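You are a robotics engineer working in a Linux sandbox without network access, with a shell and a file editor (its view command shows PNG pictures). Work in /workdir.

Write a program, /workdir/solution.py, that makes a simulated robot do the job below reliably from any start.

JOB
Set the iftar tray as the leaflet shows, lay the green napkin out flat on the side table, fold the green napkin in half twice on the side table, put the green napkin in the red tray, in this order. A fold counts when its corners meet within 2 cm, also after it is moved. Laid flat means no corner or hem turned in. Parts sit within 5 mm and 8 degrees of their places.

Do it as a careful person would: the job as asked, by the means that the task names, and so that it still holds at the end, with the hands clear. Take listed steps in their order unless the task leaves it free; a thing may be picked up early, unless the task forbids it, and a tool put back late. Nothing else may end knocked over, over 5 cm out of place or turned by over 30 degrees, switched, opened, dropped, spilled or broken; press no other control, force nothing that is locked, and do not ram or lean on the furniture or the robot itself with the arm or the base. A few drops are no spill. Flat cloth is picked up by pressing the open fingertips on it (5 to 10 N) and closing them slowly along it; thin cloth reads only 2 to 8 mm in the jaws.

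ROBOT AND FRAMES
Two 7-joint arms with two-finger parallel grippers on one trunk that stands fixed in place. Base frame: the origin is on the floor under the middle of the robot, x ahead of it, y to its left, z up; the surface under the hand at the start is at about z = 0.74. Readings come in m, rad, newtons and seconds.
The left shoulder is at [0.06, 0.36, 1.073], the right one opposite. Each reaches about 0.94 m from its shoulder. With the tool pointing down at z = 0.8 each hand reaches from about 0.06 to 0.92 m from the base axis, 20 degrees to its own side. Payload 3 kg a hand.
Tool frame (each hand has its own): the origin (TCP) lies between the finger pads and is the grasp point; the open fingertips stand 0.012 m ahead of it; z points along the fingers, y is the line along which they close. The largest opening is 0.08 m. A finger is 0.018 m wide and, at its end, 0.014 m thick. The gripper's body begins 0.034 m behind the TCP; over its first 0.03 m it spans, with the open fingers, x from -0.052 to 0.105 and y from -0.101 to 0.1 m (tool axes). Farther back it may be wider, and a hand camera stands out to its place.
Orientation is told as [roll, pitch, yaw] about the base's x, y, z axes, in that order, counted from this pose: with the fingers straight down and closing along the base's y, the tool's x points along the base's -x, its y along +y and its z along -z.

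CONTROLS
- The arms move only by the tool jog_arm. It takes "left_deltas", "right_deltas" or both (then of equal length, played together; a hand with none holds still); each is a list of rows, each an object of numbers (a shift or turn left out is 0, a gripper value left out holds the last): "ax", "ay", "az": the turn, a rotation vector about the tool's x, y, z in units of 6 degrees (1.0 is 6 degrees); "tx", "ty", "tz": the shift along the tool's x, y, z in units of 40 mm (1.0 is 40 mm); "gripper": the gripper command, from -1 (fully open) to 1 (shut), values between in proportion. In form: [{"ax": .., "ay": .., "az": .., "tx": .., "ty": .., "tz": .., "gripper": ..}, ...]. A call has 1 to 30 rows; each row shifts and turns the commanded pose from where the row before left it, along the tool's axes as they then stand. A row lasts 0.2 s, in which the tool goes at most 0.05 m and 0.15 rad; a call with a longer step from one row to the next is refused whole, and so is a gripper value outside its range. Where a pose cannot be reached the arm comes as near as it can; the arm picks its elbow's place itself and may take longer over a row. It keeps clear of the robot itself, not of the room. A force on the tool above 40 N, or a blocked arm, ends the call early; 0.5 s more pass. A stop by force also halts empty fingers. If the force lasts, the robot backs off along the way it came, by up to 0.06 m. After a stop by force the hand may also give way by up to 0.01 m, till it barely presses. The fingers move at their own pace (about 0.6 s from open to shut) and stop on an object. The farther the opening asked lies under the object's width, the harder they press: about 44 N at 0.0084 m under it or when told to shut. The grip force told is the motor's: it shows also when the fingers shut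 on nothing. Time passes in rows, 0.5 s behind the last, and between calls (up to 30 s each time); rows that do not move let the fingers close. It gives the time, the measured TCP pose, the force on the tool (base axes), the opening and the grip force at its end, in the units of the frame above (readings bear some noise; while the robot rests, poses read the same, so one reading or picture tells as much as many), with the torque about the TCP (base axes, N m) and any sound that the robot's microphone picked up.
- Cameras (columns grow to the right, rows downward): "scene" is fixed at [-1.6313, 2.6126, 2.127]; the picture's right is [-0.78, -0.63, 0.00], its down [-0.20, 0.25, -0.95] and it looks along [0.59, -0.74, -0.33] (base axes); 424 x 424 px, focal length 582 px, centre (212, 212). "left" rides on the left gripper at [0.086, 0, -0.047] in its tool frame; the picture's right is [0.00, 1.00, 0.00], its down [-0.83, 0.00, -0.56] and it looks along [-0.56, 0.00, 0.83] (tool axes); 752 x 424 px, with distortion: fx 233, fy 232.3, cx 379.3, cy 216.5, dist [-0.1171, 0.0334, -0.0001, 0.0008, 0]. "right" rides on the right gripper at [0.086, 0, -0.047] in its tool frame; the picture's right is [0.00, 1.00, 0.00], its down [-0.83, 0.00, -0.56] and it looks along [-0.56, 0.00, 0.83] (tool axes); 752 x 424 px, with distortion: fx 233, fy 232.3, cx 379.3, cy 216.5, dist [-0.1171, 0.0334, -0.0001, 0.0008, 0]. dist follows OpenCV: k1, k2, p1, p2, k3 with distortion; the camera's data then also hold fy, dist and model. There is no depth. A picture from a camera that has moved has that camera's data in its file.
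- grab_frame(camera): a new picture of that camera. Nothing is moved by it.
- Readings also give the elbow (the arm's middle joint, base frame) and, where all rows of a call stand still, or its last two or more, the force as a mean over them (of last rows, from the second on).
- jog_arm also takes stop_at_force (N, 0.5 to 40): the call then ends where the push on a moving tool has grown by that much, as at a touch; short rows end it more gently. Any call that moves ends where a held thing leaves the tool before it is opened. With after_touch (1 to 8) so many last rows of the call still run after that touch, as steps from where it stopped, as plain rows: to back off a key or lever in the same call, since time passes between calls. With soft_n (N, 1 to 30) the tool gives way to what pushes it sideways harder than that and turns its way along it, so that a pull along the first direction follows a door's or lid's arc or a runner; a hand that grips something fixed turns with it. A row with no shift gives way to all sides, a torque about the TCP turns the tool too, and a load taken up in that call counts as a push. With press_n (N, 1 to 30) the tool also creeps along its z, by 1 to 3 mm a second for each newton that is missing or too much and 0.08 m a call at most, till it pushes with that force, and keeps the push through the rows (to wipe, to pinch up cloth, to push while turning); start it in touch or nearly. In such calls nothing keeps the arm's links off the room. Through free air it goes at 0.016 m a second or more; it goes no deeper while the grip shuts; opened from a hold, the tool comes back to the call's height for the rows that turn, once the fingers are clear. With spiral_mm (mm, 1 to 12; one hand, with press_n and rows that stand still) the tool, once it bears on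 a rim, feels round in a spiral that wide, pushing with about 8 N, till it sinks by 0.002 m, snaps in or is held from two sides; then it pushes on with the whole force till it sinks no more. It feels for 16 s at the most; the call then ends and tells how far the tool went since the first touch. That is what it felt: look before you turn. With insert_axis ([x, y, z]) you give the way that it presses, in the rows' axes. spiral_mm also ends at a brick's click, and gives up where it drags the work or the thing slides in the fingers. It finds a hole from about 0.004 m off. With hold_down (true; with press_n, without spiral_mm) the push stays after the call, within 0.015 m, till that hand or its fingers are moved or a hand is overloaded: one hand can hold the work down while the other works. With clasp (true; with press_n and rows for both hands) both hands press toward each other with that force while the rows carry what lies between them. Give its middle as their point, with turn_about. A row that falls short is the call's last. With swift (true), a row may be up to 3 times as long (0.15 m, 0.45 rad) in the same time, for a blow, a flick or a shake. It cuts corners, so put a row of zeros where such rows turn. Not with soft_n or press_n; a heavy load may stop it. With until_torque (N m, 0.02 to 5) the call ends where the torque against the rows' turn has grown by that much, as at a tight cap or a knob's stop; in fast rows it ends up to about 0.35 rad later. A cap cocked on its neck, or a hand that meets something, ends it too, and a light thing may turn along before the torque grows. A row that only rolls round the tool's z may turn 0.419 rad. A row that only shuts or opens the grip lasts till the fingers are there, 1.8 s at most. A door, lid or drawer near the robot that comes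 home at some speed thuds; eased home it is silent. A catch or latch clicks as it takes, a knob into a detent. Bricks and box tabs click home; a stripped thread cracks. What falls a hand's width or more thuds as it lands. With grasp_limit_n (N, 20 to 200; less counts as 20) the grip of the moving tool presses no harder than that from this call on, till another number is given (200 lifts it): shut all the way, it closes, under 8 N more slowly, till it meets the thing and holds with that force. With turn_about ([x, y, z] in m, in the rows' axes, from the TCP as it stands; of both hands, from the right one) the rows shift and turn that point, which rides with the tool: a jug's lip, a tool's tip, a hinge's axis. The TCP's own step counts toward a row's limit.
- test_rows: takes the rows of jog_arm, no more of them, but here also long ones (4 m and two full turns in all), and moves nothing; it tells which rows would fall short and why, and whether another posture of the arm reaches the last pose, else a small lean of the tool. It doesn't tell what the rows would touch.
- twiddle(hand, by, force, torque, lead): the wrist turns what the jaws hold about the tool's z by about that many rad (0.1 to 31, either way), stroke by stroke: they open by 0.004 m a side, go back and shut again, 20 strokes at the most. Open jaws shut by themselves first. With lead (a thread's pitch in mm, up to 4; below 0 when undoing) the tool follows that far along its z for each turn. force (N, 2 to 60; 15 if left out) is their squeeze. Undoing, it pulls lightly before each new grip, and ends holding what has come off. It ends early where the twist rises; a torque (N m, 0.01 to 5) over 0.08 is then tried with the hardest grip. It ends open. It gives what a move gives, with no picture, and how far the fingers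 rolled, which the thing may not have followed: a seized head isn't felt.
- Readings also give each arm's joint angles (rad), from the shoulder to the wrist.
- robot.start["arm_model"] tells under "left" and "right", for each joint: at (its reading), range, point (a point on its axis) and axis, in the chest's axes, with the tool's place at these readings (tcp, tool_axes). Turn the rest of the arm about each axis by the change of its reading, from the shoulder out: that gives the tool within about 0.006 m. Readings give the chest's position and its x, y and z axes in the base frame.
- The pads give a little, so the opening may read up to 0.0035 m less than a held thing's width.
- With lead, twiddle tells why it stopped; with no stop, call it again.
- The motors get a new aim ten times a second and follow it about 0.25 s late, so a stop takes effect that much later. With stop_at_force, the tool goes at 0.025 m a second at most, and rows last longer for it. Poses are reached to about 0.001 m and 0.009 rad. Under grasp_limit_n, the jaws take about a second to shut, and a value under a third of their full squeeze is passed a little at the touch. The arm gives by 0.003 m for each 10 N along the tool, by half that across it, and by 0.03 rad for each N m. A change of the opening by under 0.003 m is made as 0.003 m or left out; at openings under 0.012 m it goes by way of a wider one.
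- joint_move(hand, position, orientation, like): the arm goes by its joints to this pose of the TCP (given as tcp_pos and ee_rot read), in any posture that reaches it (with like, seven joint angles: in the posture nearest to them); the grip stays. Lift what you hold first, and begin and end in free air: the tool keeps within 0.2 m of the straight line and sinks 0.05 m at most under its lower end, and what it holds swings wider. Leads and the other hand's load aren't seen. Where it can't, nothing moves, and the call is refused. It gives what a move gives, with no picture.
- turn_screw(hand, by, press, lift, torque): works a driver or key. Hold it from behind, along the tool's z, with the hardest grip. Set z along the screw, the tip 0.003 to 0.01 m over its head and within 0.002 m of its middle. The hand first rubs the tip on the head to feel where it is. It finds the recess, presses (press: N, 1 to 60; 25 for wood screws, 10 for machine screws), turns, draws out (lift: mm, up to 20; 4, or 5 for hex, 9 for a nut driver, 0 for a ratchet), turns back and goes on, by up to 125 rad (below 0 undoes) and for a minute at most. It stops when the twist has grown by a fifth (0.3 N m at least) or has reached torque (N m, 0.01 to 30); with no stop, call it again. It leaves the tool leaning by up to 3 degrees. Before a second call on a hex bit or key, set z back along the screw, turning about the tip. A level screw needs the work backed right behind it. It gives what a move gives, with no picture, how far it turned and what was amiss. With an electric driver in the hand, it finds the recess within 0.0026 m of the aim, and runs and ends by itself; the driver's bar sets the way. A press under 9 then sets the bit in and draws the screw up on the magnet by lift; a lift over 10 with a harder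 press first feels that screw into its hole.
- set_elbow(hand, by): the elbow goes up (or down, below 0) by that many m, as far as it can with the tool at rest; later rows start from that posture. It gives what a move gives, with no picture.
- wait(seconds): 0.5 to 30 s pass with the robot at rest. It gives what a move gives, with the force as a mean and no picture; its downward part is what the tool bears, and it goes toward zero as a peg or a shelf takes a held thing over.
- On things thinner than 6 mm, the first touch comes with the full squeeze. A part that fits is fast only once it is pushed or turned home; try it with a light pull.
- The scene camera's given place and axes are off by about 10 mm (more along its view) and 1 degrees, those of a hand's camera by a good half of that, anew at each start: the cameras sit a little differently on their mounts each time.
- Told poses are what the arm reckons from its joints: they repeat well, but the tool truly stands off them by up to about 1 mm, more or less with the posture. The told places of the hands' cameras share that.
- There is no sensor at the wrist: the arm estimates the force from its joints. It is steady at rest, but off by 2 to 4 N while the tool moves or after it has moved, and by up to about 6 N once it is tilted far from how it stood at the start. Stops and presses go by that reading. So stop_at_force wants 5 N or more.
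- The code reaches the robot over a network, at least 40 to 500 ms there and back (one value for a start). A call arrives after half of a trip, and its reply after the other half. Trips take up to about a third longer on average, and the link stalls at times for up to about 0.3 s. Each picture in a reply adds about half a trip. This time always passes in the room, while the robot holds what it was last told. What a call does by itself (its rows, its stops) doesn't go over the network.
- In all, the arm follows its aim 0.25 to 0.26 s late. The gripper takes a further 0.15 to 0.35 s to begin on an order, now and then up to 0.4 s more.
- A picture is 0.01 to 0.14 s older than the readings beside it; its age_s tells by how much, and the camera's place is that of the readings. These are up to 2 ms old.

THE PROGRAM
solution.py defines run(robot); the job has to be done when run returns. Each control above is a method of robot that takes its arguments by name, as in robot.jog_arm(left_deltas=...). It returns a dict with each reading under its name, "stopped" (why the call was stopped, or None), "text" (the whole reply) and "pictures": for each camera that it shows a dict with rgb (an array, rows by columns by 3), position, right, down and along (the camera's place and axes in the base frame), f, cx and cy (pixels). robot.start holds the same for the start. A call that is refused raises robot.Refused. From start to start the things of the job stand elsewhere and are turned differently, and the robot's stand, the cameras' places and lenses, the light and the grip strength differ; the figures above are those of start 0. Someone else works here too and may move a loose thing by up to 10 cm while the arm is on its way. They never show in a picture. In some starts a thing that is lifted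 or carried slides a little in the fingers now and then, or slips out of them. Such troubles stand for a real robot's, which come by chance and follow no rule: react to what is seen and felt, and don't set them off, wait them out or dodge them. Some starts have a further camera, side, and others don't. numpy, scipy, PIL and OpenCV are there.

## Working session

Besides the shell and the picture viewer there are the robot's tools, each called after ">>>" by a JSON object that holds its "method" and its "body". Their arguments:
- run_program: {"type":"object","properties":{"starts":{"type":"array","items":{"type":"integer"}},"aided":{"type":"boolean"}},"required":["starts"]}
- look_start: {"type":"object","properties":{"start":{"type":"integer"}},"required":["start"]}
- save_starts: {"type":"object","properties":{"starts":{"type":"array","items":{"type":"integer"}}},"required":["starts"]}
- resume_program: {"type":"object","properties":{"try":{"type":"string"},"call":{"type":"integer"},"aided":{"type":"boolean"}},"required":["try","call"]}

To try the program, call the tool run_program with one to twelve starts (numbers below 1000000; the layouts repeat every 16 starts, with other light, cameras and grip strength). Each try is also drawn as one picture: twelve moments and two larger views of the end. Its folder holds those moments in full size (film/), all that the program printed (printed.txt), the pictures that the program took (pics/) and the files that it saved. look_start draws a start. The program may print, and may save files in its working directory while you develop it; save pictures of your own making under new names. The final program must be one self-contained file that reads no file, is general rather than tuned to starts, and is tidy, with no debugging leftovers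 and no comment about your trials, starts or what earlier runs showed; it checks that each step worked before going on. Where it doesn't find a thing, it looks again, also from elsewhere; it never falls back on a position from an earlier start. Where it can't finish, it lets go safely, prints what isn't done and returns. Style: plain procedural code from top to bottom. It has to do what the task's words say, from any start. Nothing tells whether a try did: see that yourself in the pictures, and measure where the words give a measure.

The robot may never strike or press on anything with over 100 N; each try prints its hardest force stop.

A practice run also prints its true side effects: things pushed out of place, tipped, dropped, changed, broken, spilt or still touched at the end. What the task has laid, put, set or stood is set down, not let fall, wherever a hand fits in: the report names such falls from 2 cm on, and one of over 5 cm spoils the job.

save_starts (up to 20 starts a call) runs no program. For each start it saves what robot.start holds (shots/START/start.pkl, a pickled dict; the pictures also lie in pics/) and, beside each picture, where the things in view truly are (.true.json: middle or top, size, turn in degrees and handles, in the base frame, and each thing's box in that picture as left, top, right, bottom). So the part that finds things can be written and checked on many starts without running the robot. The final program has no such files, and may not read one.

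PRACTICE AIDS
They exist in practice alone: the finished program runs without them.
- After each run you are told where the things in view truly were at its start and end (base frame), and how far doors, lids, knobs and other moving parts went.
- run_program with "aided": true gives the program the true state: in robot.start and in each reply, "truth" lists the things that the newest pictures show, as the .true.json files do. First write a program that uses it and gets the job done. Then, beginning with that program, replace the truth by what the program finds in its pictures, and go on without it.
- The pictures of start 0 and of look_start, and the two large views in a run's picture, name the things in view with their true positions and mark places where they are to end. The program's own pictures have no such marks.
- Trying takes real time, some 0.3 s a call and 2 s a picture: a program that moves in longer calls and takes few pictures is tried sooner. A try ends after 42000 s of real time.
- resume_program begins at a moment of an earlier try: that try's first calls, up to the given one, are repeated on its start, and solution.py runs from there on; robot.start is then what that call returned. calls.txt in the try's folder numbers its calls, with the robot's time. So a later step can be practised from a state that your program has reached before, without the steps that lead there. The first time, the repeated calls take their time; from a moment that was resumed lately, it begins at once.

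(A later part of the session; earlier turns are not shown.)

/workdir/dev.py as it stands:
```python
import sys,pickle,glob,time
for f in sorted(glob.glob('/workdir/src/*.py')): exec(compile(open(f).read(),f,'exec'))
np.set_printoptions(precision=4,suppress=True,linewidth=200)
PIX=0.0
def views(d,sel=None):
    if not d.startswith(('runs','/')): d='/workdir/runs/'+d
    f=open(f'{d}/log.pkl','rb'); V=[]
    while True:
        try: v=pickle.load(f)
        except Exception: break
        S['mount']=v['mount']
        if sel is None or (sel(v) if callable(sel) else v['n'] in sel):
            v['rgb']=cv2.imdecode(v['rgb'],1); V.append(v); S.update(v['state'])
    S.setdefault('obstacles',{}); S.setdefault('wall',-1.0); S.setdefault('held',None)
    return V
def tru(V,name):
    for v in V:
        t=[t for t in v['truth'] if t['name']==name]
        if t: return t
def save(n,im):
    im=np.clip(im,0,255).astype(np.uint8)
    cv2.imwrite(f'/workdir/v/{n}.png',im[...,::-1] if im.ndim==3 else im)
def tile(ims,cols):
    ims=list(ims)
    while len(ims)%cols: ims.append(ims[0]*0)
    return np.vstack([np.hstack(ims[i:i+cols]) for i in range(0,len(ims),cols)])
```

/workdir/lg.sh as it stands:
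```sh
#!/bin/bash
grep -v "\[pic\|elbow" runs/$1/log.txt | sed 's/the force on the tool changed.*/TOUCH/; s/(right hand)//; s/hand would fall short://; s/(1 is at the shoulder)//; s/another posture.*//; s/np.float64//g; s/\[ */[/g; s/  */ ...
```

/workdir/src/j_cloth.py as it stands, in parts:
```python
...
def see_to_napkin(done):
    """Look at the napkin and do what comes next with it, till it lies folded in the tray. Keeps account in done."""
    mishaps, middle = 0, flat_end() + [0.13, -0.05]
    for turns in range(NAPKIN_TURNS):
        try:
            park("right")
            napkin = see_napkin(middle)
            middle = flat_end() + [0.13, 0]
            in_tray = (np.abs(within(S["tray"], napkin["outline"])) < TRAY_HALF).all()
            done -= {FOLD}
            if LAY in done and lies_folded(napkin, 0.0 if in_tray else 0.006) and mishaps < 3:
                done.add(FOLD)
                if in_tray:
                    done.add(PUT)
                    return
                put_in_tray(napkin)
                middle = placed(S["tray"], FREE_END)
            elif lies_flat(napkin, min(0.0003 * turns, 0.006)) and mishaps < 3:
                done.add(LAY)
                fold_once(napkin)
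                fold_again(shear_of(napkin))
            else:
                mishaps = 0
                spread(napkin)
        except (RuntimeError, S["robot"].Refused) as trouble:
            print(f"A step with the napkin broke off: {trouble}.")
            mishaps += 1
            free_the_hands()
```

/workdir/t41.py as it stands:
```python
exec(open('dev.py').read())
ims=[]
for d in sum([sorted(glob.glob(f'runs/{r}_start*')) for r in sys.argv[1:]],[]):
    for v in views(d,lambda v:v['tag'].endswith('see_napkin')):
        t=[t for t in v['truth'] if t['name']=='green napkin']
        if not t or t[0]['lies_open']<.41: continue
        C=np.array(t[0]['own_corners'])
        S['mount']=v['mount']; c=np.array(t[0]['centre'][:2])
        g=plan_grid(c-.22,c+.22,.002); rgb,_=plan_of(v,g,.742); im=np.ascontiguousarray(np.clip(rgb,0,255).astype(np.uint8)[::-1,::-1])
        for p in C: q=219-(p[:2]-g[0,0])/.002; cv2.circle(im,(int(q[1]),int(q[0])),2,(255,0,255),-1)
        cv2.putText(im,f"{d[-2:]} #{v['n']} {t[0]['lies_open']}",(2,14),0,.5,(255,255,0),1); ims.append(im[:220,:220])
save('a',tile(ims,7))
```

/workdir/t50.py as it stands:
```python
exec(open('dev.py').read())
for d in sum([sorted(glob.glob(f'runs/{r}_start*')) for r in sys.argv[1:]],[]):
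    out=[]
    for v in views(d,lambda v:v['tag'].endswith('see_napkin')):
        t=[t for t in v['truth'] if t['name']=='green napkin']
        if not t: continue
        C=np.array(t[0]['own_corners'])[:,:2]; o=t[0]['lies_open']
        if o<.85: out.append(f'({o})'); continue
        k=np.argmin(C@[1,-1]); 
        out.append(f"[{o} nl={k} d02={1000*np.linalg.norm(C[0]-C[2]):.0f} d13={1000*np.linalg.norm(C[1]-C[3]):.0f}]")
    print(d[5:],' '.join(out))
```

>>> {"method": "run_program", "body": {"starts": [65,71,75,66,51,77,78,79,84,61,55,57], "aided": true}}

```text
start 65: the program ran to its end; ended at 615 s after 458 calls; force stops 0; side effects: none; picture: runs/113_start65/film.png
truly, at the start (base frame, m): red tray middle [0.529, -0.246, 0.748], turned -99.0 degrees; steel coaster middle [0.523, -0.606, 0.755], turned 19.0 degrees; tea glass middle [0.67, -0.584, 0.794], turned -171.0 degrees; glass cover middle [0.64, -0.466, 0.766], turned -90.0 degrees; date bowl middle [0.539, -0.449, 0.762], turned 81.0 degrees; date middle [0.387, -0.608, 0.753], turned 82.0 degrees; date middle [0.45, -0.442, 0.759], turned 133.0 degrees; date middle [0.412, -0.56, 0.759], turned 8.0 degrees; green napkin middle [0.53, -0.015, 0.754], its own corners [[0.491, -0.026, 0.741], [0.456, 0.033, 0.757], [0.534, 0.103, 0.77], [0.599, -0.123, 0.741]], 36% lying open; side table top [0.725, -0.265, 0.74], turned -90.0 degrees; red tray top [0.475, -0.237, 0.744], turned -99.0 degrees; wooden board middle [0.53, -0.51, 0.745], turned -90.0 degrees; iftar tray leaflet middle [0.834, -0.257, 0.873], turned -86.0 degrees
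truly, at the end (base frame, m): red tray middle [0.529, -0.246, 0.748], turned -99.0 degrees; steel coaster middle [0.616, -0.313, 0.752], turned -10.0 degrees; tea glass middle [0.616, -0.312, 0.792], turned -156.0 degrees; glass cover middle [0.615, -0.312, 0.846], turned -75.0 degrees; date bowl middle [0.634, -0.215, 0.756], turned 110.0 degrees; date middle [0.636, -0.197, 0.757], turned -9.0 degrees; date middle [0.63, -0.234, 0.757], turned 171.0 degrees; date middle [0.633, -0.215, 0.757], turned -9.0 degrees; green napkin middle [0.477, -0.236, 0.746], its own corners [[0.558, -0.174, 0.745], [0.561, -0.181, 0.745], [0.56, -0.177, 0.747], [0.56, -0.173, 0.747]], 27% lying open; side table top [0.725, -0.265, 0.74], turned -90.0 degrees; red tray top [0.475, -0.237, 0.744], turned -99.0 degrees; wooden board middle [0.53, -0.51, 0.745], turned -90.0 degrees

start 71: the program ran to its end; ended at 1837 s after 1361 calls; force stops 0; side effects: none; picture: runs/113_start71/film.png
truly, at the start (base frame, m): red tray middle [0.411, -0.118, 0.748], turned 91.0 degrees; steel coaster middle [0.45, -0.431, 0.758], turned -92.0 degrees; tea glass middle [0.535, -0.434, 0.794], turned -92.0 degrees; glass cover middle [0.589, -0.326, 0.763], turned -159.0 degrees; date bowl middle [0.426, -0.34, 0.762], turned 2.0 degrees; date middle [0.342, -0.369, 0.759], turned -143.0 degrees; date middle [0.386, -0.431, 0.759], turned 66.0 degrees; date middle [0.286, -0.462, 0.759], turned 92.0 degrees; green napkin middle [0.437, 0.111, 0.756], its own corners [[0.398, 0.093, 0.741], [0.369, 0.162, 0.743], [0.489, 0.256, 0.741], [0.49, 0.006, 0.747]], 36% lying open; side table top [0.625, -0.165, 0.74], turned -90.0 degrees; red tray top [0.466, -0.117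, 0.744], turned 91.0 degrees; iftar tray leaflet middle [0.802, -0.202, 0.873], turned -109.0 degrees; wooden board middle [0.426, -0.388, 0.745], turned -92.0 degrees
truly, at the end (base frame, m): red tray middle [0.411, -0.118, 0.748], turned 91.0 degrees; steel coaster middle [0.313, -0.07, 0.752], turned 86.0 degrees; tea glass middle [0.313, -0.07, 0.792], turned -32.0 degrees; glass cover middle [0.313, -0.069, 0.846], turned -71.0 degrees; date bowl middle [0.316, -0.165, 0.756], turned 18.0 degrees; date middle [0.315, -0.147, 0.757], turned -177.0 degrees; date middle [0.317, -0.166, 0.757], turned -177.0 degrees; date middle [0.314, -0.185, 0.757], turned -177.0 degrees; green napkin middle [0.541, 0.236, 0.743], its own corners [[0.398, 0.349, 0.767], [0.656, 0.397, 0.741], [0.706, 0.095, 0.741], [0.401, 0.1, 0.745]], 86% lying open; side table top [0.625, -0.165, 0.74], turned -90.0 degrees; red tray top [0.466, -0.117, 0.744], turned 91.0 degrees; wooden board middle [0.426, -0.388, 0.745], turned -92.0 degrees

start 75: the program ran to its end; ended at 875 s after 577 calls; force stops 0; side effects: none; picture: runs/113_start75/film.png
truly, at the start (base frame, m): red tray middle [0.449, -0.175, 0.748], turned -76.0 degrees; steel coaster middle [0.458, -0.521, 0.758], turned 47.0 degrees; tea glass middle [0.664, -0.572, 0.767], turned -109.0 degrees; glass cover middle [0.54, -0.416, 0.766], turned -90.0 degrees; date bowl middle [0.395, -0.424, 0.762], turned -90.0 degrees; date middle [0.318, -0.574, 0.749], turned 21.0 degrees; date middle [0.468, -0.438, 0.759], turned -91.0 degrees; date middle [0.37, -0.563, 0.749], turned -49.0 degrees; green napkin middle [0.503, 0.018, 0.756], its own corners [[0.466, -0.006, 0.741], [0.437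, 0.068, 0.748], [0.461, 0.075, 0.761], [0.6, -0.071, 0.746]], 33% lying open; side table top [0.625, -0.215, 0.74], turned -90.0 degrees; red tray top [0.395, -0.189, 0.744], turned -76.0 degrees; wooden board middle [0.43, -0.46, 0.745], turned -90.0 degrees; iftar tray leaflet middle [0.788, -0.217, 0.873], turned -87.0 degrees
truly, at the end (base frame, m): red tray middle [0.449, -0.175, 0.748], turned -76.0 degrees; steel coaster middle [0.556, -0.2, 0.752], turned 88.0 degrees; tea glass middle [0.556, -0.201, 0.792], turned 32.0 degrees; glass cover middle [0.557, -0.202, 0.846], turned -75.0 degrees; date bowl middle [0.531, -0.106, 0.756], turned -17.0 degrees; date middle [0.536, -0.124, 0.757], turned -166.0 degrees; date middle [0.531, -0.106, 0.757], turned 14.0 degrees; date middle [0.525, -0.088, 0.757], turned -165.0 degrees; green napkin middle [0.39, -0.186, 0.747], its own corners [[0.437, -0.095, 0.745], [0.44, -0.102, 0.745], [0.436, -0.095, 0.747], [0.436, -0.093, 0.746]], 27% lying open; side table top [0.625, -0.215, 0.74], turned -90.0 degrees; red tray top [0.395, -0.189, 0.744], turned -76.0 degrees; wooden board middle [0.43, -0.46, 0.745], turned -90.0 degrees

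start 66: the program ran to its end; ended at 1973 s after 1430 calls; force stops 0; side effects: none; picture: runs/113_start66/film.png
truly, at the start (base frame, m): red tray middle [0.491, -0.283, 0.748], turned 102.0 degrees; steel coaster middle [0.521, -0.588, 0.758], turned -90.0 degrees; tea glass middle [0.643, -0.659, 0.784], turned -54.0 degrees; glass cover middle [0.606, -0.502, 0.766], turned -90.0 degrees; date bowl middle [0.461, -0.51, 0.762], turned -90.0 degrees; date middle [0.361, -0.479, 0.759], turned -97.0 degrees; date middle [0.315, -0.603, 0.749], turned 70.0 degrees; date middle [0.44, -0.61, 0.759], turned -28.0 degrees; green napkin middle [0.574, -0.048, 0.755], its own corners [[0.54, -0.073, 0.741], [0.521, -0.008, 0.787], [0.532, 0.018, 0.747], [0.651, -0.141, 0.741]], 30% lying open; side table top [0.675, -0.315, 0.74], turned -90.0 degrees; red tray top [0.544, -0.272, 0.744], turned 102.0 degrees; wooden board middle [0.496, -0.546, 0.745], turned -90.0 degrees; iftar tray leaflet middle [0.812, -0.317, 0.873], turned -97.0 degrees
truly, at the end (base frame, m): red tray middle [0.491, -0.283, 0.748], turned 102.0 degrees; steel coaster middle [0.386, -0.254, 0.752], turned -120.0 degrees; tea glass middle [0.386, -0.253, 0.792], turned -9.0 degrees; glass cover middle [0.386, -0.253, 0.846], turned -59.0 degrees; date bowl middle [0.406, -0.348, 0.756], turned -54.0 degrees; date middle [0.402, -0.329, 0.757], turned 12.0 degrees; date middle [0.409, -0.367, 0.757], turned -170.0 degrees; date middle [0.406, -0.348, 0.757], turned 11.0 degrees; green napkin middle [0.563, 0.111, 0.752], its own corners [[0.624, 0.089, 0.741], [0.528, 0.052, 0.741], [0.456, 0.24, 0.756], [0.588, 0.159, 0.741]], 28% lying open; side table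 top [0.675, -0.315, 0.74], turned -90.0 degrees; red tray top [0.544, -0.272, 0.744], turned 102.0 degrees; wooden board middle [0.496, -0.546, 0.745], turned -90.0 degrees

start 51: the program ran to its end; ended at 626 s after 468 calls; force stops 0; side effects: none; picture: runs/113_start51/film.png
truly, at the start (base frame, m): red tray middle [0.422, -0.032, 0.748], turned 81.0 degrees; steel coaster middle [0.473, -0.321, 0.758], turned -86.0 degrees; tea glass middle [0.585, -0.429, 0.784], turned 171.0 degrees; glass cover middle [0.567, -0.225, 0.766], turned -114.0 degrees; date bowl middle [0.366, -0.252, 0.762], turned -86.0 degrees; date middle [0.482, -0.234, 0.759], turned -19.0 degrees; green napkin middle [0.476, 0.158, 0.759], its own corners [[0.447, 0.129, 0.741], [0.393, 0.172, 0.756], [0.443, 0.205, 0.754], [0.563, 0.099, 0.743]], 27% lying open; side table top [0.625, -0.065, 0.74], turned -90.0 degrees; red tray top [0.476, -0.041, 0.744], turned 81.0 degrees; iftar tray leaflet middle [0.801, -0.1, 0.873], turned -79.0 degrees; wooden board middle [0.446, -0.281, 0.745], turned -86.0 degrees
truly, at the end (base frame, m): red tray middle [0.422, -0.032, 0.748], turned 81.0 degrees; steel coaster middle [0.334, 0.034, 0.752], turned -11.0 degrees; tea glass middle [0.335, 0.034, 0.792], turned -114.0 degrees; glass cover middle [0.334, 0.034, 0.846], turned -69.0 degrees; date bowl middle [0.32, -0.063, 0.756], turned -55.0 degrees; date middle [0.321, -0.044, 0.757], turned -11.0 degrees; date middle [0.319, -0.065, 0.757], turned -14.0 degrees; date middle [0.317, -0.085, 0.757], turned -16.0 degrees; green napkin middle [0.482, -0.042, 0.746], its own corners [[0.565, 0.012, 0.748], [0.566, 0.016, 0.745], [0.566, 0.02, 0.745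], [0.563, 0.019, 0.746]], 26% lying open; side table top [0.625, -0.065, 0.74], turned -90.0 degrees; red tray top [0.476, -0.041, 0.744], turned 81.0 degrees; wooden board middle [0.446, -0.281, 0.745], turned -86.0 degrees

start 77: the program ran to its end; ended at 804 s after 617 calls; force stops 0; side effects: none; picture: runs/113_start77/film.png
truly, at the start (base frame, m): red tray middle [0.542, -0.252, 0.748], turned -103.0 degrees; steel coaster middle [0.549, -0.569, 0.758], turned 94.0 degrees; tea glass middle [0.775, -0.566, 0.767], turned -96.0 degrees; glass cover middle [0.655, -0.454, 0.766], turned 57.0 degrees; date bowl middle [0.495, -0.474, 0.762], turned -90.0 degrees; date middle [0.395, -0.453, 0.759], turned 132.0 degrees; date middle [0.457, -0.583, 0.759], turned -96.0 degrees; date middle [0.405, -0.591, 0.759], turned -169.0 degrees; green napkin middle [0.573, -0.024, 0.754], its own corners [[0.533, -0.035, 0.741], [0.499, 0.035, 0.75], [0.552, 0.049, 0.742], [0.637, -0.142, 0.741]], 33% lying open; side table top [0.725, -0.265, 0.74], turned -90.0 degrees; red tray top [0.489, -0.239, 0.744], turned -103.0 degrees; wooden board middle [0.53, -0.51, 0.745], turned -90.0 degrees; iftar tray leaflet middle [0.88, -0.309, 0.873], turned -89.0 degrees
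truly, at the end (base frame, m): red tray middle [0.542, -0.252, 0.748], turned -103.0 degrees; steel coaster middle [0.626, -0.325, 0.752], turned 57.0 degrees; tea glass middle [0.626, -0.325, 0.792], turned -62.0 degrees; glass cover middle [0.625, -0.324, 0.846], turned 57.0 degrees; date bowl middle [0.646, -0.229, 0.756], turned -45.0 degrees; date middle [0.65, -0.208, 0.757], turned 167.0 degrees; date middle [0.646, -0.23, 0.757], turned -12.0 degrees; date middle [0.642, -0.248, 0.757], turned -14.0 degrees; green napkin middle [0.493, -0.239, 0.747], its own corners [[0.577, -0.183, 0.745], [0.581, -0.18, 0.746], [0.581, -0.185, 0.747], [0.578, -0.19, 0.745]], 26% lying open; side table top [0.725, -0.265, 0.74], turned -90.0 degrees; red tray top [0.489, -0.239, 0.744], turned -103.0 degrees; wooden board middle [0.53, -0.51, 0.745], turned -90.0 degrees

start 78: the program ran to its end; ended at 901 s after 648 calls; force stops 0; side effects: none; picture: runs/113_start78/film.png
truly, at the start (base frame, m): red tray middle [0.447, -0.119, 0.748], turned 80.0 degrees; steel coaster middle [0.418, -0.474, 0.758], turned 15.0 degrees; tea glass middle [0.58, -0.568, 0.767], turned -167.0 degrees; glass cover middle [0.542, -0.32, 0.766], turned -70.0 degrees; date bowl middle [0.443, -0.34, 0.762], turned -87.0 degrees; date middle [0.339, -0.339, 0.759], turned -17.0 degrees; date middle [0.344, -0.387, 0.759], turned 45.0 degrees; date middle [0.283, -0.368, 0.759], turned -149.0 degrees; green napkin middle [0.475, 0.08, 0.754], its own corners [[0.442, 0.048, 0.741], [0.401, 0.113, 0.741], [0.484, 0.233, 0.741], [0.555, -0.013, 0.741]], 37% lying open; side table top [0.625, -0.165, 0.74], turned -90.0 degrees; red tray top [0.501, -0.129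, 0.744], turned 80.0 degrees; iftar tray leaflet middle [0.763, -0.214, 0.873], turned -88.0 degrees; wooden board middle [0.429, -0.397, 0.745], turned -93.0 degrees
truly, at the end (base frame, m): red tray middle [0.447, -0.119, 0.748], turned 80.0 degrees; steel coaster middle [0.362, -0.053, 0.752], turned 135.0 degrees; tea glass middle [0.362, -0.053, 0.792], turned 94.0 degrees; glass cover middle [0.363, -0.054, 0.846], turned -26.0 degrees; date bowl middle [0.344, -0.148, 0.756], turned -163.0 degrees; date middle [0.339, -0.169, 0.757], turned -12.0 degrees; date middle [0.343, -0.15, 0.757], turned 170.0 degrees; date middle [0.347, -0.132, 0.757], turned -10.0 degrees; green napkin middle [0.505, -0.128, 0.747], its own corners [[0.585, -0.065, 0.745], [0.587, -0.073, 0.745], [0.587, -0.064, 0.746], [0.586, -0.063, 0.746]], 27% lying open; side table top [0.625, -0.165, 0.74], turned -90.0 degrees; red tray top [0.501, -0.129, 0.744], turned 80.0 degrees; wooden board middle [0.429, -0.397, 0.745], turned -93.0 degrees

start 79: the program ran to its end; ended at 702 s after 510 calls; force stops 0; side effects: none; picture: runs/113_start79/film.png
truly, at the start (base frame, m): red tray middle [0.434, -0.162, 0.748], turned -91.0 degrees; steel coaster middle [0.456, -0.497, 0.758], turned -114.0 degrees; tea glass middle [0.562, -0.529, 0.784], turned -168.0 degrees; glass cover middle [0.565, -0.384, 0.766], turned 6.0 degrees; date bowl middle [0.405, -0.377, 0.762], turned -92.0 degrees; date middle [0.296, -0.325, 0.759], turned -41.0 degrees; date middle [0.392, -0.511, 0.749], turned 21.0 degrees; date middle [0.482, -0.37, 0.759], turned 81.0 degrees; green napkin middle [0.504, 0.138, 0.754], its own corners [[0.462, 0.11, 0.74],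 [0.419, 0.164, 0.749], [0.537, 0.28, 0.741], [0.601, 0.047, 0.743]], 39% lying open; side table top [0.625, -0.165, 0.74], turned -90.0 degrees; red tray top [0.379, -0.161, 0.744], turned -91.0 degrees; wooden board middle [0.439, -0.414, 0.745], turned -92.0 degrees; iftar tray leaflet middle [0.732, -0.181, 0.873], turned -87.0 degrees
truly, at the end (base frame, m): red tray middle [0.434, -0.162, 0.748], turned -91.0 degrees; steel coaster middle [0.529, -0.216, 0.752], turned -99.0 degrees; tea glass middle [0.53, -0.216, 0.792], turned -138.0 degrees; glass cover middle [0.53, -0.216, 0.846], turned 21.0 degrees; date bowl middle [0.531, -0.116, 0.756], turned -74.0 degrees; date middle [0.532, -0.097, 0.757], turned 0.0 degrees; date middle [0.532, -0.136, 0.757], turned -1.0 degrees; date middle [0.532, -0.116, 0.757], turned 177.0 degrees; green napkin middle [0.382, -0.162, 0.746], its own corners [[0.45, -0.093, 0.748], [0.463, -0.097, 0.745], [0.461, -0.091, 0.745], [0.45, -0.089, 0.747]], 26% lying open; side table top [0.625, -0.165, 0.74], turned -90.0 degrees; red tray top [0.379, -0.161, 0.744], turned -91.0 degrees; wooden board middle [0.439, -0.415, 0.745], turned -92.0 degrees

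start 84: the program ran to its end; ended at 1958 s after 1262 calls; force stops 0; side effects: none; picture: runs/113_start84/film.png
truly, at the start (base frame, m): red tray middle [0.424, -0.219, 0.748], turned -97.0 degrees; steel coaster middle [0.376, -0.582, 0.758], turned 56.0 degrees; tea glass middle [0.663, -0.561, 0.767], turned -85.0 degrees; glass cover middle [0.543, -0.46, 0.766], turned -90.0 degrees; date bowl middle [0.398, -0.469, 0.762], turned -90.0 degrees; date middle [0.294, -0.461, 0.759], turned -115.0 degrees; date middle [0.449, -0.606, 0.749], turned 149.0 degrees; date middle [0.479, -0.473, 0.759], turned 92.0 degrees; green napkin middle [0.398, 0.035, 0.757], its own corners [[0.36, 0.022, 0.741], [0.319, 0.079, 0.743], [0.37, 0.103, 0.759], [0.468, -0.062, 0.741]], 31% lying open; side table top [0.625, -0.265, 0.74], turned -90.0 degrees; red tray top [0.369, -0.213, 0.744], turned -97.0 degrees; wooden board middle [0.433, -0.504, 0.745], turned -90.0 degrees; iftar tray leaflet middle [0.768, -0.273, 0.873], turned -100.0 degrees
truly, at the end (base frame, m): red tray middle [0.424, -0.219, 0.748], turned -97.0 degrees; steel coaster middle [0.514, -0.281, 0.752], turned 146.0 degrees; tea glass middle [0.513, -0.281, 0.792], turned 1.0 degrees; glass cover middle [0.514, -0.282, 0.846], turned -59.0 degrees; date bowl middle [0.526, -0.185, 0.756], turned -33.0 degrees; date middle [0.528, -0.166, 0.757], turned -5.0 degrees; date middle [0.523, -0.207, 0.757], turned 175.0 degrees; date middle [0.525, -0.185, 0.757], turned 174.0 degrees; green napkin middle [0.566, 0.172, 0.742], its own corners [[0.687, 0.327, 0.743], [0.409, 0.312, 0.743], [0.424, 0.018, 0.741], [0.724, 0.033, 0.746]], 95% lying open; side table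 top [0.625, -0.265, 0.74], turned -90.0 degrees; red tray top [0.369, -0.213, 0.744], turned -97.0 degrees; wooden board middle [0.433, -0.504, 0.745], turned -90.0 degrees

start 61: the program ran to its end; ended at 751 s after 519 calls; force stops 0; side effects: none; picture: runs/113_start61/film.png
truly, at the start (base frame, m): red tray middle [0.542, -0.252, 0.748], turned -103.0 degrees; steel coaster middle [0.549, -0.569, 0.758], turned 93.0 degrees; tea glass middle [0.775, -0.566, 0.767], turned -96.0 degrees; glass cover middle [0.655, -0.454, 0.766], turned 57.0 degrees; date bowl middle [0.495, -0.474, 0.762], turned -90.0 degrees; date middle [0.395, -0.453, 0.759], turned 132.0 degrees; date middle [0.457, -0.583, 0.759], turned -96.0 degrees; date middle [0.405, -0.591, 0.759], turned -169.0 degrees; green napkin middle [0.573, -0.024, 0.754], its own corners [[0.533, -0.035, 0.741], [0.499, 0.034, 0.75], [0.552, 0.049, 0.742], [0.637, -0.142, 0.741]], 33% lying open; side table top [0.725, -0.265, 0.74], turned -90.0 degrees; red tray top [0.489, -0.239, 0.744], turned -103.0 degrees; wooden board middle [0.53, -0.51, 0.745], turned -90.0 degrees; iftar tray leaflet middle [0.88, -0.309, 0.873], turned -89.0 degrees
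truly, at the end (base frame, m): red tray middle [0.542, -0.252, 0.748], turned -103.0 degrees; steel coaster middle [0.624, -0.326, 0.752], turned 64.0 degrees; tea glass middle [0.626, -0.325, 0.792], turned -36.0 degrees; glass cover middle [0.625, -0.326, 0.846], turned 57.0 degrees; date bowl middle [0.647, -0.229, 0.756], turned -31.0 degrees; date middle [0.649, -0.224, 0.757], turned 164.0 degrees; date middle [0.644, -0.242, 0.757], turned -14.0 degrees; date middle [0.651, -0.206, 0.757], turned 168.0 degrees; green napkin middle [0.489, -0.237, 0.747], its own corners [[0.574, -0.186, 0.745], [0.576, -0.179, 0.746], [0.578, -0.182, 0.747], [0.575, -0.189, 0.744]], 27% lying open; side table top [0.725, -0.265, 0.74], turned -90.0 degrees; red tray top [0.489, -0.239, 0.744], turned -103.0 degrees; wooden board middle [0.53, -0.51, 0.745], turned -90.0 degrees

start 55: the program ran to its end; ended at 1150 s after 704 calls; force stops 0; side effects: none; picture: runs/113_start55/film.png
truly, at the start (base frame, m): red tray middle [0.411, -0.118, 0.748], turned 91.0 degrees; steel coaster middle [0.45, -0.431, 0.758], turned -92.0 degrees; tea glass middle [0.535, -0.434, 0.794], turned -92.0 degrees; glass cover middle [0.589, -0.326, 0.763], turned -159.0 degrees; date bowl middle [0.426, -0.34, 0.762], turned 2.0 degrees; date middle [0.342, -0.369, 0.759], turned -143.0 degrees; date middle [0.386, -0.431, 0.759], turned 66.0 degrees; date middle [0.286, -0.462, 0.759], turned 92.0 degrees; green napkin middle [0.437, 0.111, 0.756], its own corners [[0.398, 0.093, 0.741], [0.369, 0.162, 0.743], [0.489, 0.256, 0.741], [0.49, 0.006, 0.747]], 36% lying open; side table top [0.625, -0.165, 0.74], turned -90.0 degrees; red tray top [0.466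, -0.117, 0.744], turned 91.0 degrees; iftar tray leaflet middle [0.802, -0.202, 0.873], turned -109.0 degrees; wooden board middle [0.426, -0.388, 0.745], turned -92.0 degrees
truly, at the end (base frame, m): red tray middle [0.411, -0.118, 0.748], turned 91.0 degrees; steel coaster middle [0.313, -0.07, 0.752], turned 85.0 degrees; tea glass middle [0.313, -0.07, 0.792], turned -31.0 degrees; glass cover middle [0.313, -0.07, 0.846], turned -85.0 degrees; date bowl middle [0.315, -0.164, 0.756], turned 76.0 degrees; date middle [0.316, -0.184, 0.757], turned -7.0 degrees; date middle [0.315, -0.165, 0.757], turned -180.0 degrees; date middle [0.312, -0.147, 0.757], turned -177.0 degrees; green napkin middle [0.468, -0.11, 0.747], its own corners [[0.534, -0.031, 0.746], [0.539, -0.04, 0.745], [0.531, -0.029, 0.747], [0.531, -0.027, 0.746]], 27% lying open; side table top [0.625, -0.165, 0.74], turned -90.0 degrees; red tray top [0.466, -0.117, 0.744], turned 91.0 degrees; wooden board middle [0.426, -0.388, 0.745], turned -92.0 degrees

start 57: the program ran to its end; ended at 617 s after 511 calls; force stops 0; side effects: date is still touched; picture: runs/113_start57/film.png
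truly, at the start (base frame, m): red tray middle [0.464, 0.047, 0.748], turned -85.0 degrees; steel coaster middle [0.437, -0.306, 0.755], turned 102.0 degrees; tea glass middle [0.65, -0.343, 0.767], turned 63.0 degrees; glass cover middle [0.593, -0.177, 0.763], turned 58.0 degrees; date bowl middle [0.325, -0.202, 0.762], turned 91.0 degrees; date middle [0.484, -0.164, 0.759], turned -14.0 degrees; date middle [0.285, -0.126, 0.759], turned 85.0 degrees; date middle [0.296, -0.326, 0.749], turned -22.0 degrees; green napkin middle [0.424, 0.277, 0.756], its own corners [[0.399, 0.246, 0.741], [0.338, 0.263, 0.75], [0.368, 0.312, 0.744], [0.532, 0.223, 0.741]], 30% lying open; side table top [0.625, 0.035, 0.74], turned -90.0 degrees; red tray top [0.409, 0.043, 0.744], turned -85.0 degrees; wooden board middle [0.43, -0.21, 0.745], turned -90.0 degrees; iftar tray leaflet middle [0.795, -0.025, 0.873], turned -88.0 degrees
truly, at the end (base frame, m): red tray middle [0.464, 0.047, 0.748], turned -85.0 degrees; steel coaster middle [0.566, 0.003, 0.752], turned 87.0 degrees; tea glass middle [0.567, 0.003, 0.792], turned 117.0 degrees; glass cover middle [0.567, 0.003, 0.846], turned 72.0 degrees; date bowl middle [0.555, 0.101, 0.756], turned 151.0 degrees; date middle [0.555, 0.1, 0.757], turned 6.0 degrees; date middle [0.557, 0.081, 0.757], turned 6.0 degrees; date middle [0.475, -0.254, 0.794], turned 130.0 degrees; green napkin middle [0.424, 0.277, 0.756], its own corners [[0.399, 0.246, 0.741], [0.338, 0.263, 0.75], [0.368, 0.312, 0.744], [0.532, 0.223, 0.741]], 30% lying open; side table top [0.625, 0.035, 0.74], turned -90.0 degrees; red tray top [0.409, 0.043, 0.744], turned -85.0 degrees; wooden board middle [0.43, -0.21, 0.745], turned -90.0 degrees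; iftar tray leaflet middle [0.795, -0.025, 0.873], turned -88.0 degrees
```

```bash
cd /workdir; for s in 65 71 75 66 51 77 78 79 84 61 55 57; do echo "== $s"; ./lg.sh 113_start$s | grep "^TRUE" | tail -1 | sed 's/z0\.[0-9]* //g' | cut -c1-200; ./lg.sh 113_start$s | grep "^ area\|broke" | sed 's/\[[^]]*\] \[[^]]*\] \[[^]]*\]//; s/A step with the napkin/N/; s/ top [0-9.]*//; s/TRUE//' | cut -c1-110 | uniq -c | cut -c6- | head -22; done
```

```text
== 65
TRUE cove [-0.3 -1.7] t0 | bowl [-1. 1.9] t0 | coas [0.6 -0.6] t0 | date [-19.1 1. ] t44 y0 | date [18.3 0.9] t44 y0 | date [-0.9 0.9] t44 y0 | glas [-0.4 -0.7] t0
 1  area 0.357 1  blunt 52 flat 0 folded 0  open 0.36 dist [70, 105, 139, 145, 212, 236]
 1  area 0.983 1  blunt 11 flat 1 folded 0 shear -8  open 1.0 dist [299, 303, 306, 307, 425, 434]
 1  area 0.259 1  blunt 20 flat 0 folded 0  open 0.26 dist [2, 2, 4, 6, 7, 7]
 1  area 0.245 1  blunt 17 flat 0 folded 1  open 0.27 dist [3, 4, 4, 4, 7, 8]
== 71
TRUE cove [-1.3 0.1] t0 | bowl [0.7 -1.2] t0 | coas [-2.3 0.1] t0 | date [18.7 -0.5] t0 y2 | date [-0.4 -2.2] t0 y2 | date [-19.3 1.2] t0 y2 | glas [-2.3 0.1] t0
 1  area 0.347 1  blunt 44 flat 0 folded 0  open 0.36 dist [74, 126, 152, 186, 197, 250]
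 1  area 0.940 1  blunt 37 flat 0 folded 0 shear -18  open 0.94 dist [250, 276, 297, 308, 366, 429]
 1  area 0.813 1  blunt 51 flat 0 folded 0  open 0.82 dist [186, 284, 304, 305, 367, 388]
 1 N broke off: the right hand missed the side corner.
 1  area 0.298 1  blunt 30 flat 0 folded 0  open 0.31 dist [67, 134, 150, 183, 233, 268]
 1 N broke off: the pinch took no cloth.
 1  area 0.302 1  blunt 62 flat 0 folded 0  open 0.32 dist [63, 145, 165, 190, 243, 298]
 1  area 0.354 1  blunt 31 flat 0 folded 0  open 0.38 dist [101, 102, 170, 270, 277, 316]
 1  area 0.387 1  blunt 40 flat 0 folded 0  open 0.41 dist [155, 159, 159, 272, 277, 397]
 1  area 0.935 1  blunt 14 flat 0 folded 0 shear -6  open 0.94 dist [287, 297, 298, 301, 414, 422]
 1  area 0.817 1  blunt 20 flat 0 folded 0  open 0.83 dist [254, 259, 304, 305, 376, 415]
 1  area 0.864 1  blunt 14 flat 0 folded 0  open 0.88 dist [248, 286, 300, 302, 388, 414]
 1  area 0.860 1  blunt 16 flat 0 folded 0  open 0.86 dist [249, 263, 305, 306, 391, 400]
== 75
TRUE cove [0.3 1.3] t0 | bowl [-1.1 -0.7] t0 | coas [-1.9 0.8] t0 | date [17.6 -0.2] t138 y0 | date [-1.1 -0.7] t44 y0 | date [-20. -2.2] t90 y1 | glas [-0.9 0.5] t0
 1  area 0.331 1  blunt 24 flat 0 folded 0  open 0.33 dist [28, 79, 83, 149, 202, 214]
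 1  area 0.955 1  blunt 27 flat 0 folded 0 shear -18  open 0.97 dist [294, 295, 304, 305, 415, 432]
 1  area 0.985 1  blunt 26 flat 1 folded 0 shear -4  open 0.99 dist [301, 303, 304, 307, 428, 430]
 1  area 0.258 1  blunt 17 flat 0 folded 0  open 0.27 dist [2, 2, 3, 4, 5, 6]
 1  area 0.243 1  blunt 18 flat 0 folded 1  open 0.27 dist [2, 2, 2, 7, 8, 9]
== 66
TRUE cove [-0.8 -0.5] t0 | bowl [0.1 -0.3] t0 | coas [-1.8 -0.3] t0 | date [19.5 -0.4] t44 y0 | date [-19.1 0.7] t180 y-2 | date [0.1 -0.3] t0 y-1 | glas [-0.8 -0.5] t0
 1  area 0.289 1  blunt 20 flat 0 folded 0  open 0.3 dist [48, 81, 91, 130, 191, 198]
 1  area 0.389 1  blunt 58 flat 0 folded 0  open 0.41 dist [107, 110, 178, 266, 278, 370]
 1  area 0.932 1  blunt 25 flat 0 folded 0 shear -4  open 0.93 dist [282, 296, 297, 304, 415, 418]
 1  area 0.843 1  blunt 16 flat 0 folded 0  open 0.85 dist [207, 265, 293, 307, 331, 417]
 1  area 0.442 1  blunt 26 flat 0 folded 0  open 0.45 dist [13, 175, 179, 272, 282, 283]
 1 N broke off: the left hand missed the corner.
 1  area 0.178 1  blunt 21 flat 0 folded 0  open 0.2 dist [60, 72, 103, 122, 130, 150]
 1 N broke off: the left hand missed the corner.
 1  area 0.212 1  blunt 27 flat 0 folded 0  open 0.22 dist [28, 71, 91, 151, 171, 174]
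 1  area 0.928 1  blunt 25 flat 0 folded 0 shear -23  open 0.92 dist [256, 290, 292, 293, 372, 426]
 1  area 0.975 1  blunt 27 flat 1 folded 0 shear -5  open 0.97 dist [299, 301, 303, 304, 422, 430]
 1  area 0.249 1  blunt 22 flat 0 folded 0  open 0.27 dist [5, 8, 13, 17, 18, 20]
 1  area 0.173 0  blunt 12 flat 0 folded 0  open 0.27 dist [2, 12, 14, 15, 25, 25]
 1 N broke off: the left hand missed the corner.
 1  area 0.269 1  blunt 29 flat 0 folded 0  open 0.28 dist [61, 98, 117, 134, 147, 195]
 1 N broke off: the right hand missed the side corner.
 1  area 0.260 1  blunt 34 flat 0 folded 0  open 0.28 dist [78, 102, 122, 155, 201, 226]
== 51
TRUE cove [-0.6 0.2] t0 | bowl [-0.6 -1.1] t0 | coas [-0.6 0.2] t0 | date [18.3 0.9] t136 y-2 | date [-2.7 -0.4] t0 y-5 | date [-22.8 -1.6] t180 y-7 | glas [-0.4 -0.7] t0
 1 set_next_part broke off: the date is no longer where it was seen.
 1  area 0.258 1  blunt 74 flat 0 folded 0  open 0.27 dist [59, 70, 77, 119, 160, 185]
 1  area 0.981 1  blunt 27 flat 1 folded 0 shear -7  open 1.0 dist [302, 302, 303, 305, 425, 431]
 1  area 0.241 1  blunt 25 flat 0 folded 1  open 0.26 dist [2, 6, 9, 10, 12, 13]
 1  area 0.250 1  blunt 11 flat 0 folded 1  open 0.26 dist [3, 4, 4, 5, 7, 8]
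== 77
TRUE cove [-0.5 0.1] t0 | bowl [0.2 -0.8] t0 | coas [0.2 1.3] t0 | date [-21.2 -1.7] t90 y0 | date [1.2 -0.6] t44 y1 | date [19.6 -0.5] t44 y-1 | glas [0.2 1.3] t0
 1 set_next_part broke off: a move was stopped (stopped in row 3 : the held thing left the tool; the commanded po
 1  area 0.321 1  blunt 130 flat 0 folded 0  open 0.33 dist [55, 78, 86, 149, 209, 224]
 1  area 0.979 1  blunt 23 flat 0 folded 0 shear -13  open 0.98 dist [298, 299, 303, 303, 418, 432]
 1  area 1.004 0  blunt 11 flat 1 folded 0 shear -4  open 0.98 dist [302, 306, 306, 308, 429, 434]
 1  area 0.261 1  blunt 23 flat 0 folded 0  open 0.26 dist [2, 4, 5, 6, 7, 8]
 1  area 0.246 1  blunt 17 flat 0 folded 1  open 0.26 dist [4, 5, 5, 6, 7, 10]
== 78
TRUE cove [-2.6 -3. ] t0 | bowl [-0.4 -0.6] t0 | coas [-1.8 -1.8] t0 | date [-22. 0.7] t0 y-2 | date [-2.6 0. ] t0 y0 | date [15.8 -0.8] t0 y0 | glas [-1.8 -1.8] t0
 1 set_next_part broke off: the date is no longer where it was seen.
 1  area 0.355 1  blunt 35 flat 0 folded 0  open 0.37 dist [76, 128, 145, 189, 198, 256]
 1  area 0.977 1  blunt 23 flat 0 folded 0 shear -12  open 0.99 dist [296, 302, 304, 305, 419, 434]
 1  area 0.999 1  blunt 11 flat 1 folded 0 shear -3  open 0.99 dist [303, 305, 305, 307, 431, 431]
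 1  area 0.256 1  blunt 21 flat 0 folded 1  open 0.27 dist [1, 1, 2, 13, 14, 14]
 1  area 0.242 1  blunt 16 flat 0 folded 1  open 0.27 dist [1, 2, 2, 8, 9, 10]
== 79
TRUE cove [0.3 -0.1] t0 | bowl [-1.7 -0.8] t0 | coas [0.3 -1.1] t0 | date [-20.7 -0.1] t0 y1 | date [18.3 0.5] t44 y0 | date [-1.7 0.2] t44 y-2 | glas [0.3 -0.1] t0
 1 set_next_part broke off: a move was stopped (stopped in row 6 : the held thing left the tool; the commanded po
 1 set_next_part broke off: the date is no longer where it was seen.
 1  area 0.380 1  blunt 27 flat 0 folded 0  open 0.39 dist [69, 152, 165, 185, 216, 241]
 1  area 0.979 1  blunt 25 flat 1 folded 0 shear -9  open 1.0 dist [298, 304, 304, 304, 424, 431]
 1  area 0.246 1  blunt 13 flat 0 folded 1  open 0.27 dist [4, 5, 9, 11, 14, 17]
 1  area 0.254 1  blunt 17 flat 0 folded 1  open 0.26 dist [4, 6, 11, 11, 13, 15]
== 84
TRUE cove [-0.4 0. ] t0 | bowl [-0.2 0.1] t0 | coas [-1.4 -0.1] t0 | date [-19.3 -0.2] t0 y2 | date [22. -0.2] t90 y2 | date [-0.1 -0.9] t44 y1 | glas [-1.3 -1.1] t0
 1  area 0.302 1  blunt 149 flat 0 folded 0  open 0.31 dist [58, 70, 83, 136, 192, 205]
 1  area 0.706 1  blunt 22 flat 0 folded 0  open 0.71 dist [173, 194, 266, 274, 288, 393]
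 1 N broke off: a corner slipped out.
 1  area 0.270 1  blunt 77 flat 0 folded 0  open 0.3 dist [55, 101, 104, 140, 170, 241]
 1 N broke off: the left hand missed the corner.
 1  area 0.224 1  blunt 51 flat 0 folded 0  open 0.23 dist [64, 108, 120, 123, 163, 242]
 1 N broke off: the napkin is no longer where it was seen.
 1  area 0.221 1  blunt 51 flat 0 folded 0  open 0.23 dist [64, 108, 120, 123, 163, 242]
 1 N broke off: the napkin is no longer where it was seen.
 1  area 0.223 1  blunt 50 flat 0 folded 0  open 0.24 dist [64, 108, 120, 123, 163, 242]
 1  area 0.950 1  blunt 24 flat 0 folded 0 shear -11  open 0.96 dist [292, 297, 299, 302, 420, 422]
 1 N broke off: the right hand missed the side corner.
 1  area 0.303 1  blunt 60 flat 0 folded 0  open 0.33 dist [57, 90, 125, 130, 190, 243]
 1  area 0.890 1  blunt 25 flat 0 folded 0  open 0.9 dist [238, 295, 297, 300, 386, 412]
 1  area 0.729 1  blunt 28 flat 0 folded 0  open 0.74 dist [109, 244, 264, 273, 310, 319]
 1  area 0.946 1  blunt 23 flat 0 folded 0 shear -12  open 0.95 dist [278, 294, 296, 300, 405, 420]
== 61
TRUE cove [1.4 0.5] t0 | bowl [-0. 0.1] t0 | coas [1.7 -0.5] t0 | date [-5.4 1. ] t90 y-3 | date [13.3 0.1] t0 y-1 | date [-23.3 -1.1] t134 y1 | glas [0.2 1.3] t0
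 1  area 0.318 1  blunt 139 flat 0 folded 0  open 0.33 dist [55, 77, 86, 149, 209, 223]
 1 N broke off: a move was stopped (stopped in row 10 : the held thing left the tool; the commanded pose is now t
 1  area 0.277 1  blunt 50 flat 0 folded 0  open 0.28 dist [66, 70, 92, 114, 135, 172]
 1  area 1.002 1  blunt 12 flat 1 folded 0 shear -3  open 0.99 dist [303, 303, 305, 305, 428, 432]
 1  area 0.251 1  blunt 17 flat 0 folded 1  open 0.26 dist [1, 3, 3, 5, 7, 8]
 1  area 0.246 1  blunt 19 flat 0 folded 1  open 0.27 dist [3, 3, 6, 7, 8, 10]
== 55
TRUE cove [-2.3 0.1] t0 | bowl [1.7 -0.2] t0 | coas [-2.3 0.1] t0 | date [-18.3 -0.9] t44 y-8 | date [0.7 -0.2] t0 y-1 | date [18.7 2.5] t44 y2 | glas [-2.3 0.1] t0
 1 set_next_part broke off: the bowl is no longer where it was seen.
 1 set_next_part broke off: a pose is out of reach.
 3 move broke off: a pose is out of reach.
 1  area 0.348 1  blunt 47 flat 0 folded 0  open 0.36 dist [74, 126, 152, 186, 197, 250]
 1  area 0.966 1  blunt 25 flat 0 folded 0 shear -16  open 0.98 dist [296, 302, 304, 307, 419, 435]
 1  area 0.982 1  blunt 24 flat 1 folded 0 shear -5  open 0.99 dist [303, 304, 305, 307, 429, 433]
 1  area 0.260 1  blunt 23 flat 0 folded 0  open 0.27 dist [2, 5, 7, 7, 8, 11]
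 1  area 0.245 1  blunt 21 flat 0 folded 1  open 0.27 dist [2, 3, 5, 10, 13, 15]
== 57
TRUE cove [0.8 1.8] t0 | bowl [0.1 -1.6] t0 | coas [0.7 0.8] t0 | date [1.1 -1.7] t44 y1 | date [20.2 -1.4] t44 y1 | glas [0.8 1.8] t0
 2 set_next_part broke off: the hand finds no room at the seat of the date.
 1 move broke off: a pose is out of reach.
 2 set_next_part broke off: the hand finds no room at the seat of the date.
 1 move broke off: a pose is out of reach.
 2 set_next_part broke off: the hand finds no room at the seat of the date.
```

```bash
cd /workdir; python t50.py 113 | cut -c1-400; python t41.py 113 2>&1 | tail -3
```

```text
113_start51 (0.27) [1.0 nl=1 d02=426 d13=431] (0.26) (0.26)
113_start55 (0.36) [0.98 nl=0 d02=436 d13=419] [0.99 nl=1 d02=430 d13=433] (0.27) (0.27)
113_start57 
113_start61 (0.33) (0.28) [0.99 nl=3 d02=428 d13=433] (0.26) (0.27)
113_start65 (0.36) [1.0 nl=1 d02=425 d13=434] (0.26) (0.27)
113_start66 (0.3) (0.41) [0.93 nl=1 d02=415 d13=419] [0.85 nl=0 d02=417 d13=331] (0.45) (0.2) (0.22) [0.92 nl=2 d02=426 d13=372] [0.97 nl=1 d02=423 d13=431] (0.27) (0.27) (0.27) (0.27) (0.27) (0.27) (0.27) (0.28) (0.28)
113_start71 (0.36) [0.94 nl=0 d02=429 d13=366] (0.82) (0.31) (0.32) (0.38) (0.41) [0.94 nl=2 d02=422 d13=414] (0.83) [0.88 nl=0 d02=415 d13=388] [0.86 nl=0 d02=399 d13=391]
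113_start75 (0.33) (0.33) [0.97 nl=0 d02=432 d13=415] [0.99 nl=1 d02=429 d13=431] (0.27) (0.27)
113_start77 (0.33) [0.98 nl=0 d02=432 d13=419] [0.98 nl=0 d02=432 d13=419] [0.98 nl=3 d02=429 d13=435] [0.98 nl=3 d02=429 d13=435] [0.98 nl=3 d02=429 d13=435] [0.98 nl=3 d02=429 d13=435] [0.98 nl=3 d02=429 d13=435] [0.98 nl=3 d02=429 d13=435] (0.26) (0.26) (0.26)
113_start78 (0.37) (0.37) [0.99 nl=0 d02=434 d13=420] [0.99 nl=1 d02=432 d13=432] (0.27) (0.27)
113_start79 (0.39) [1.0 nl=1 d02=424 d13=431] (0.27) (0.26)
113_start84 (0.31) (0.71) (0.3) (0.23) (0.23) (0.24) [0.96 nl=1 d02=422 d13=421] (0.33) [0.9 nl=2 d02=412 d13=386] (0.74) [0.95 nl=1 d02=406 d13=421]
```

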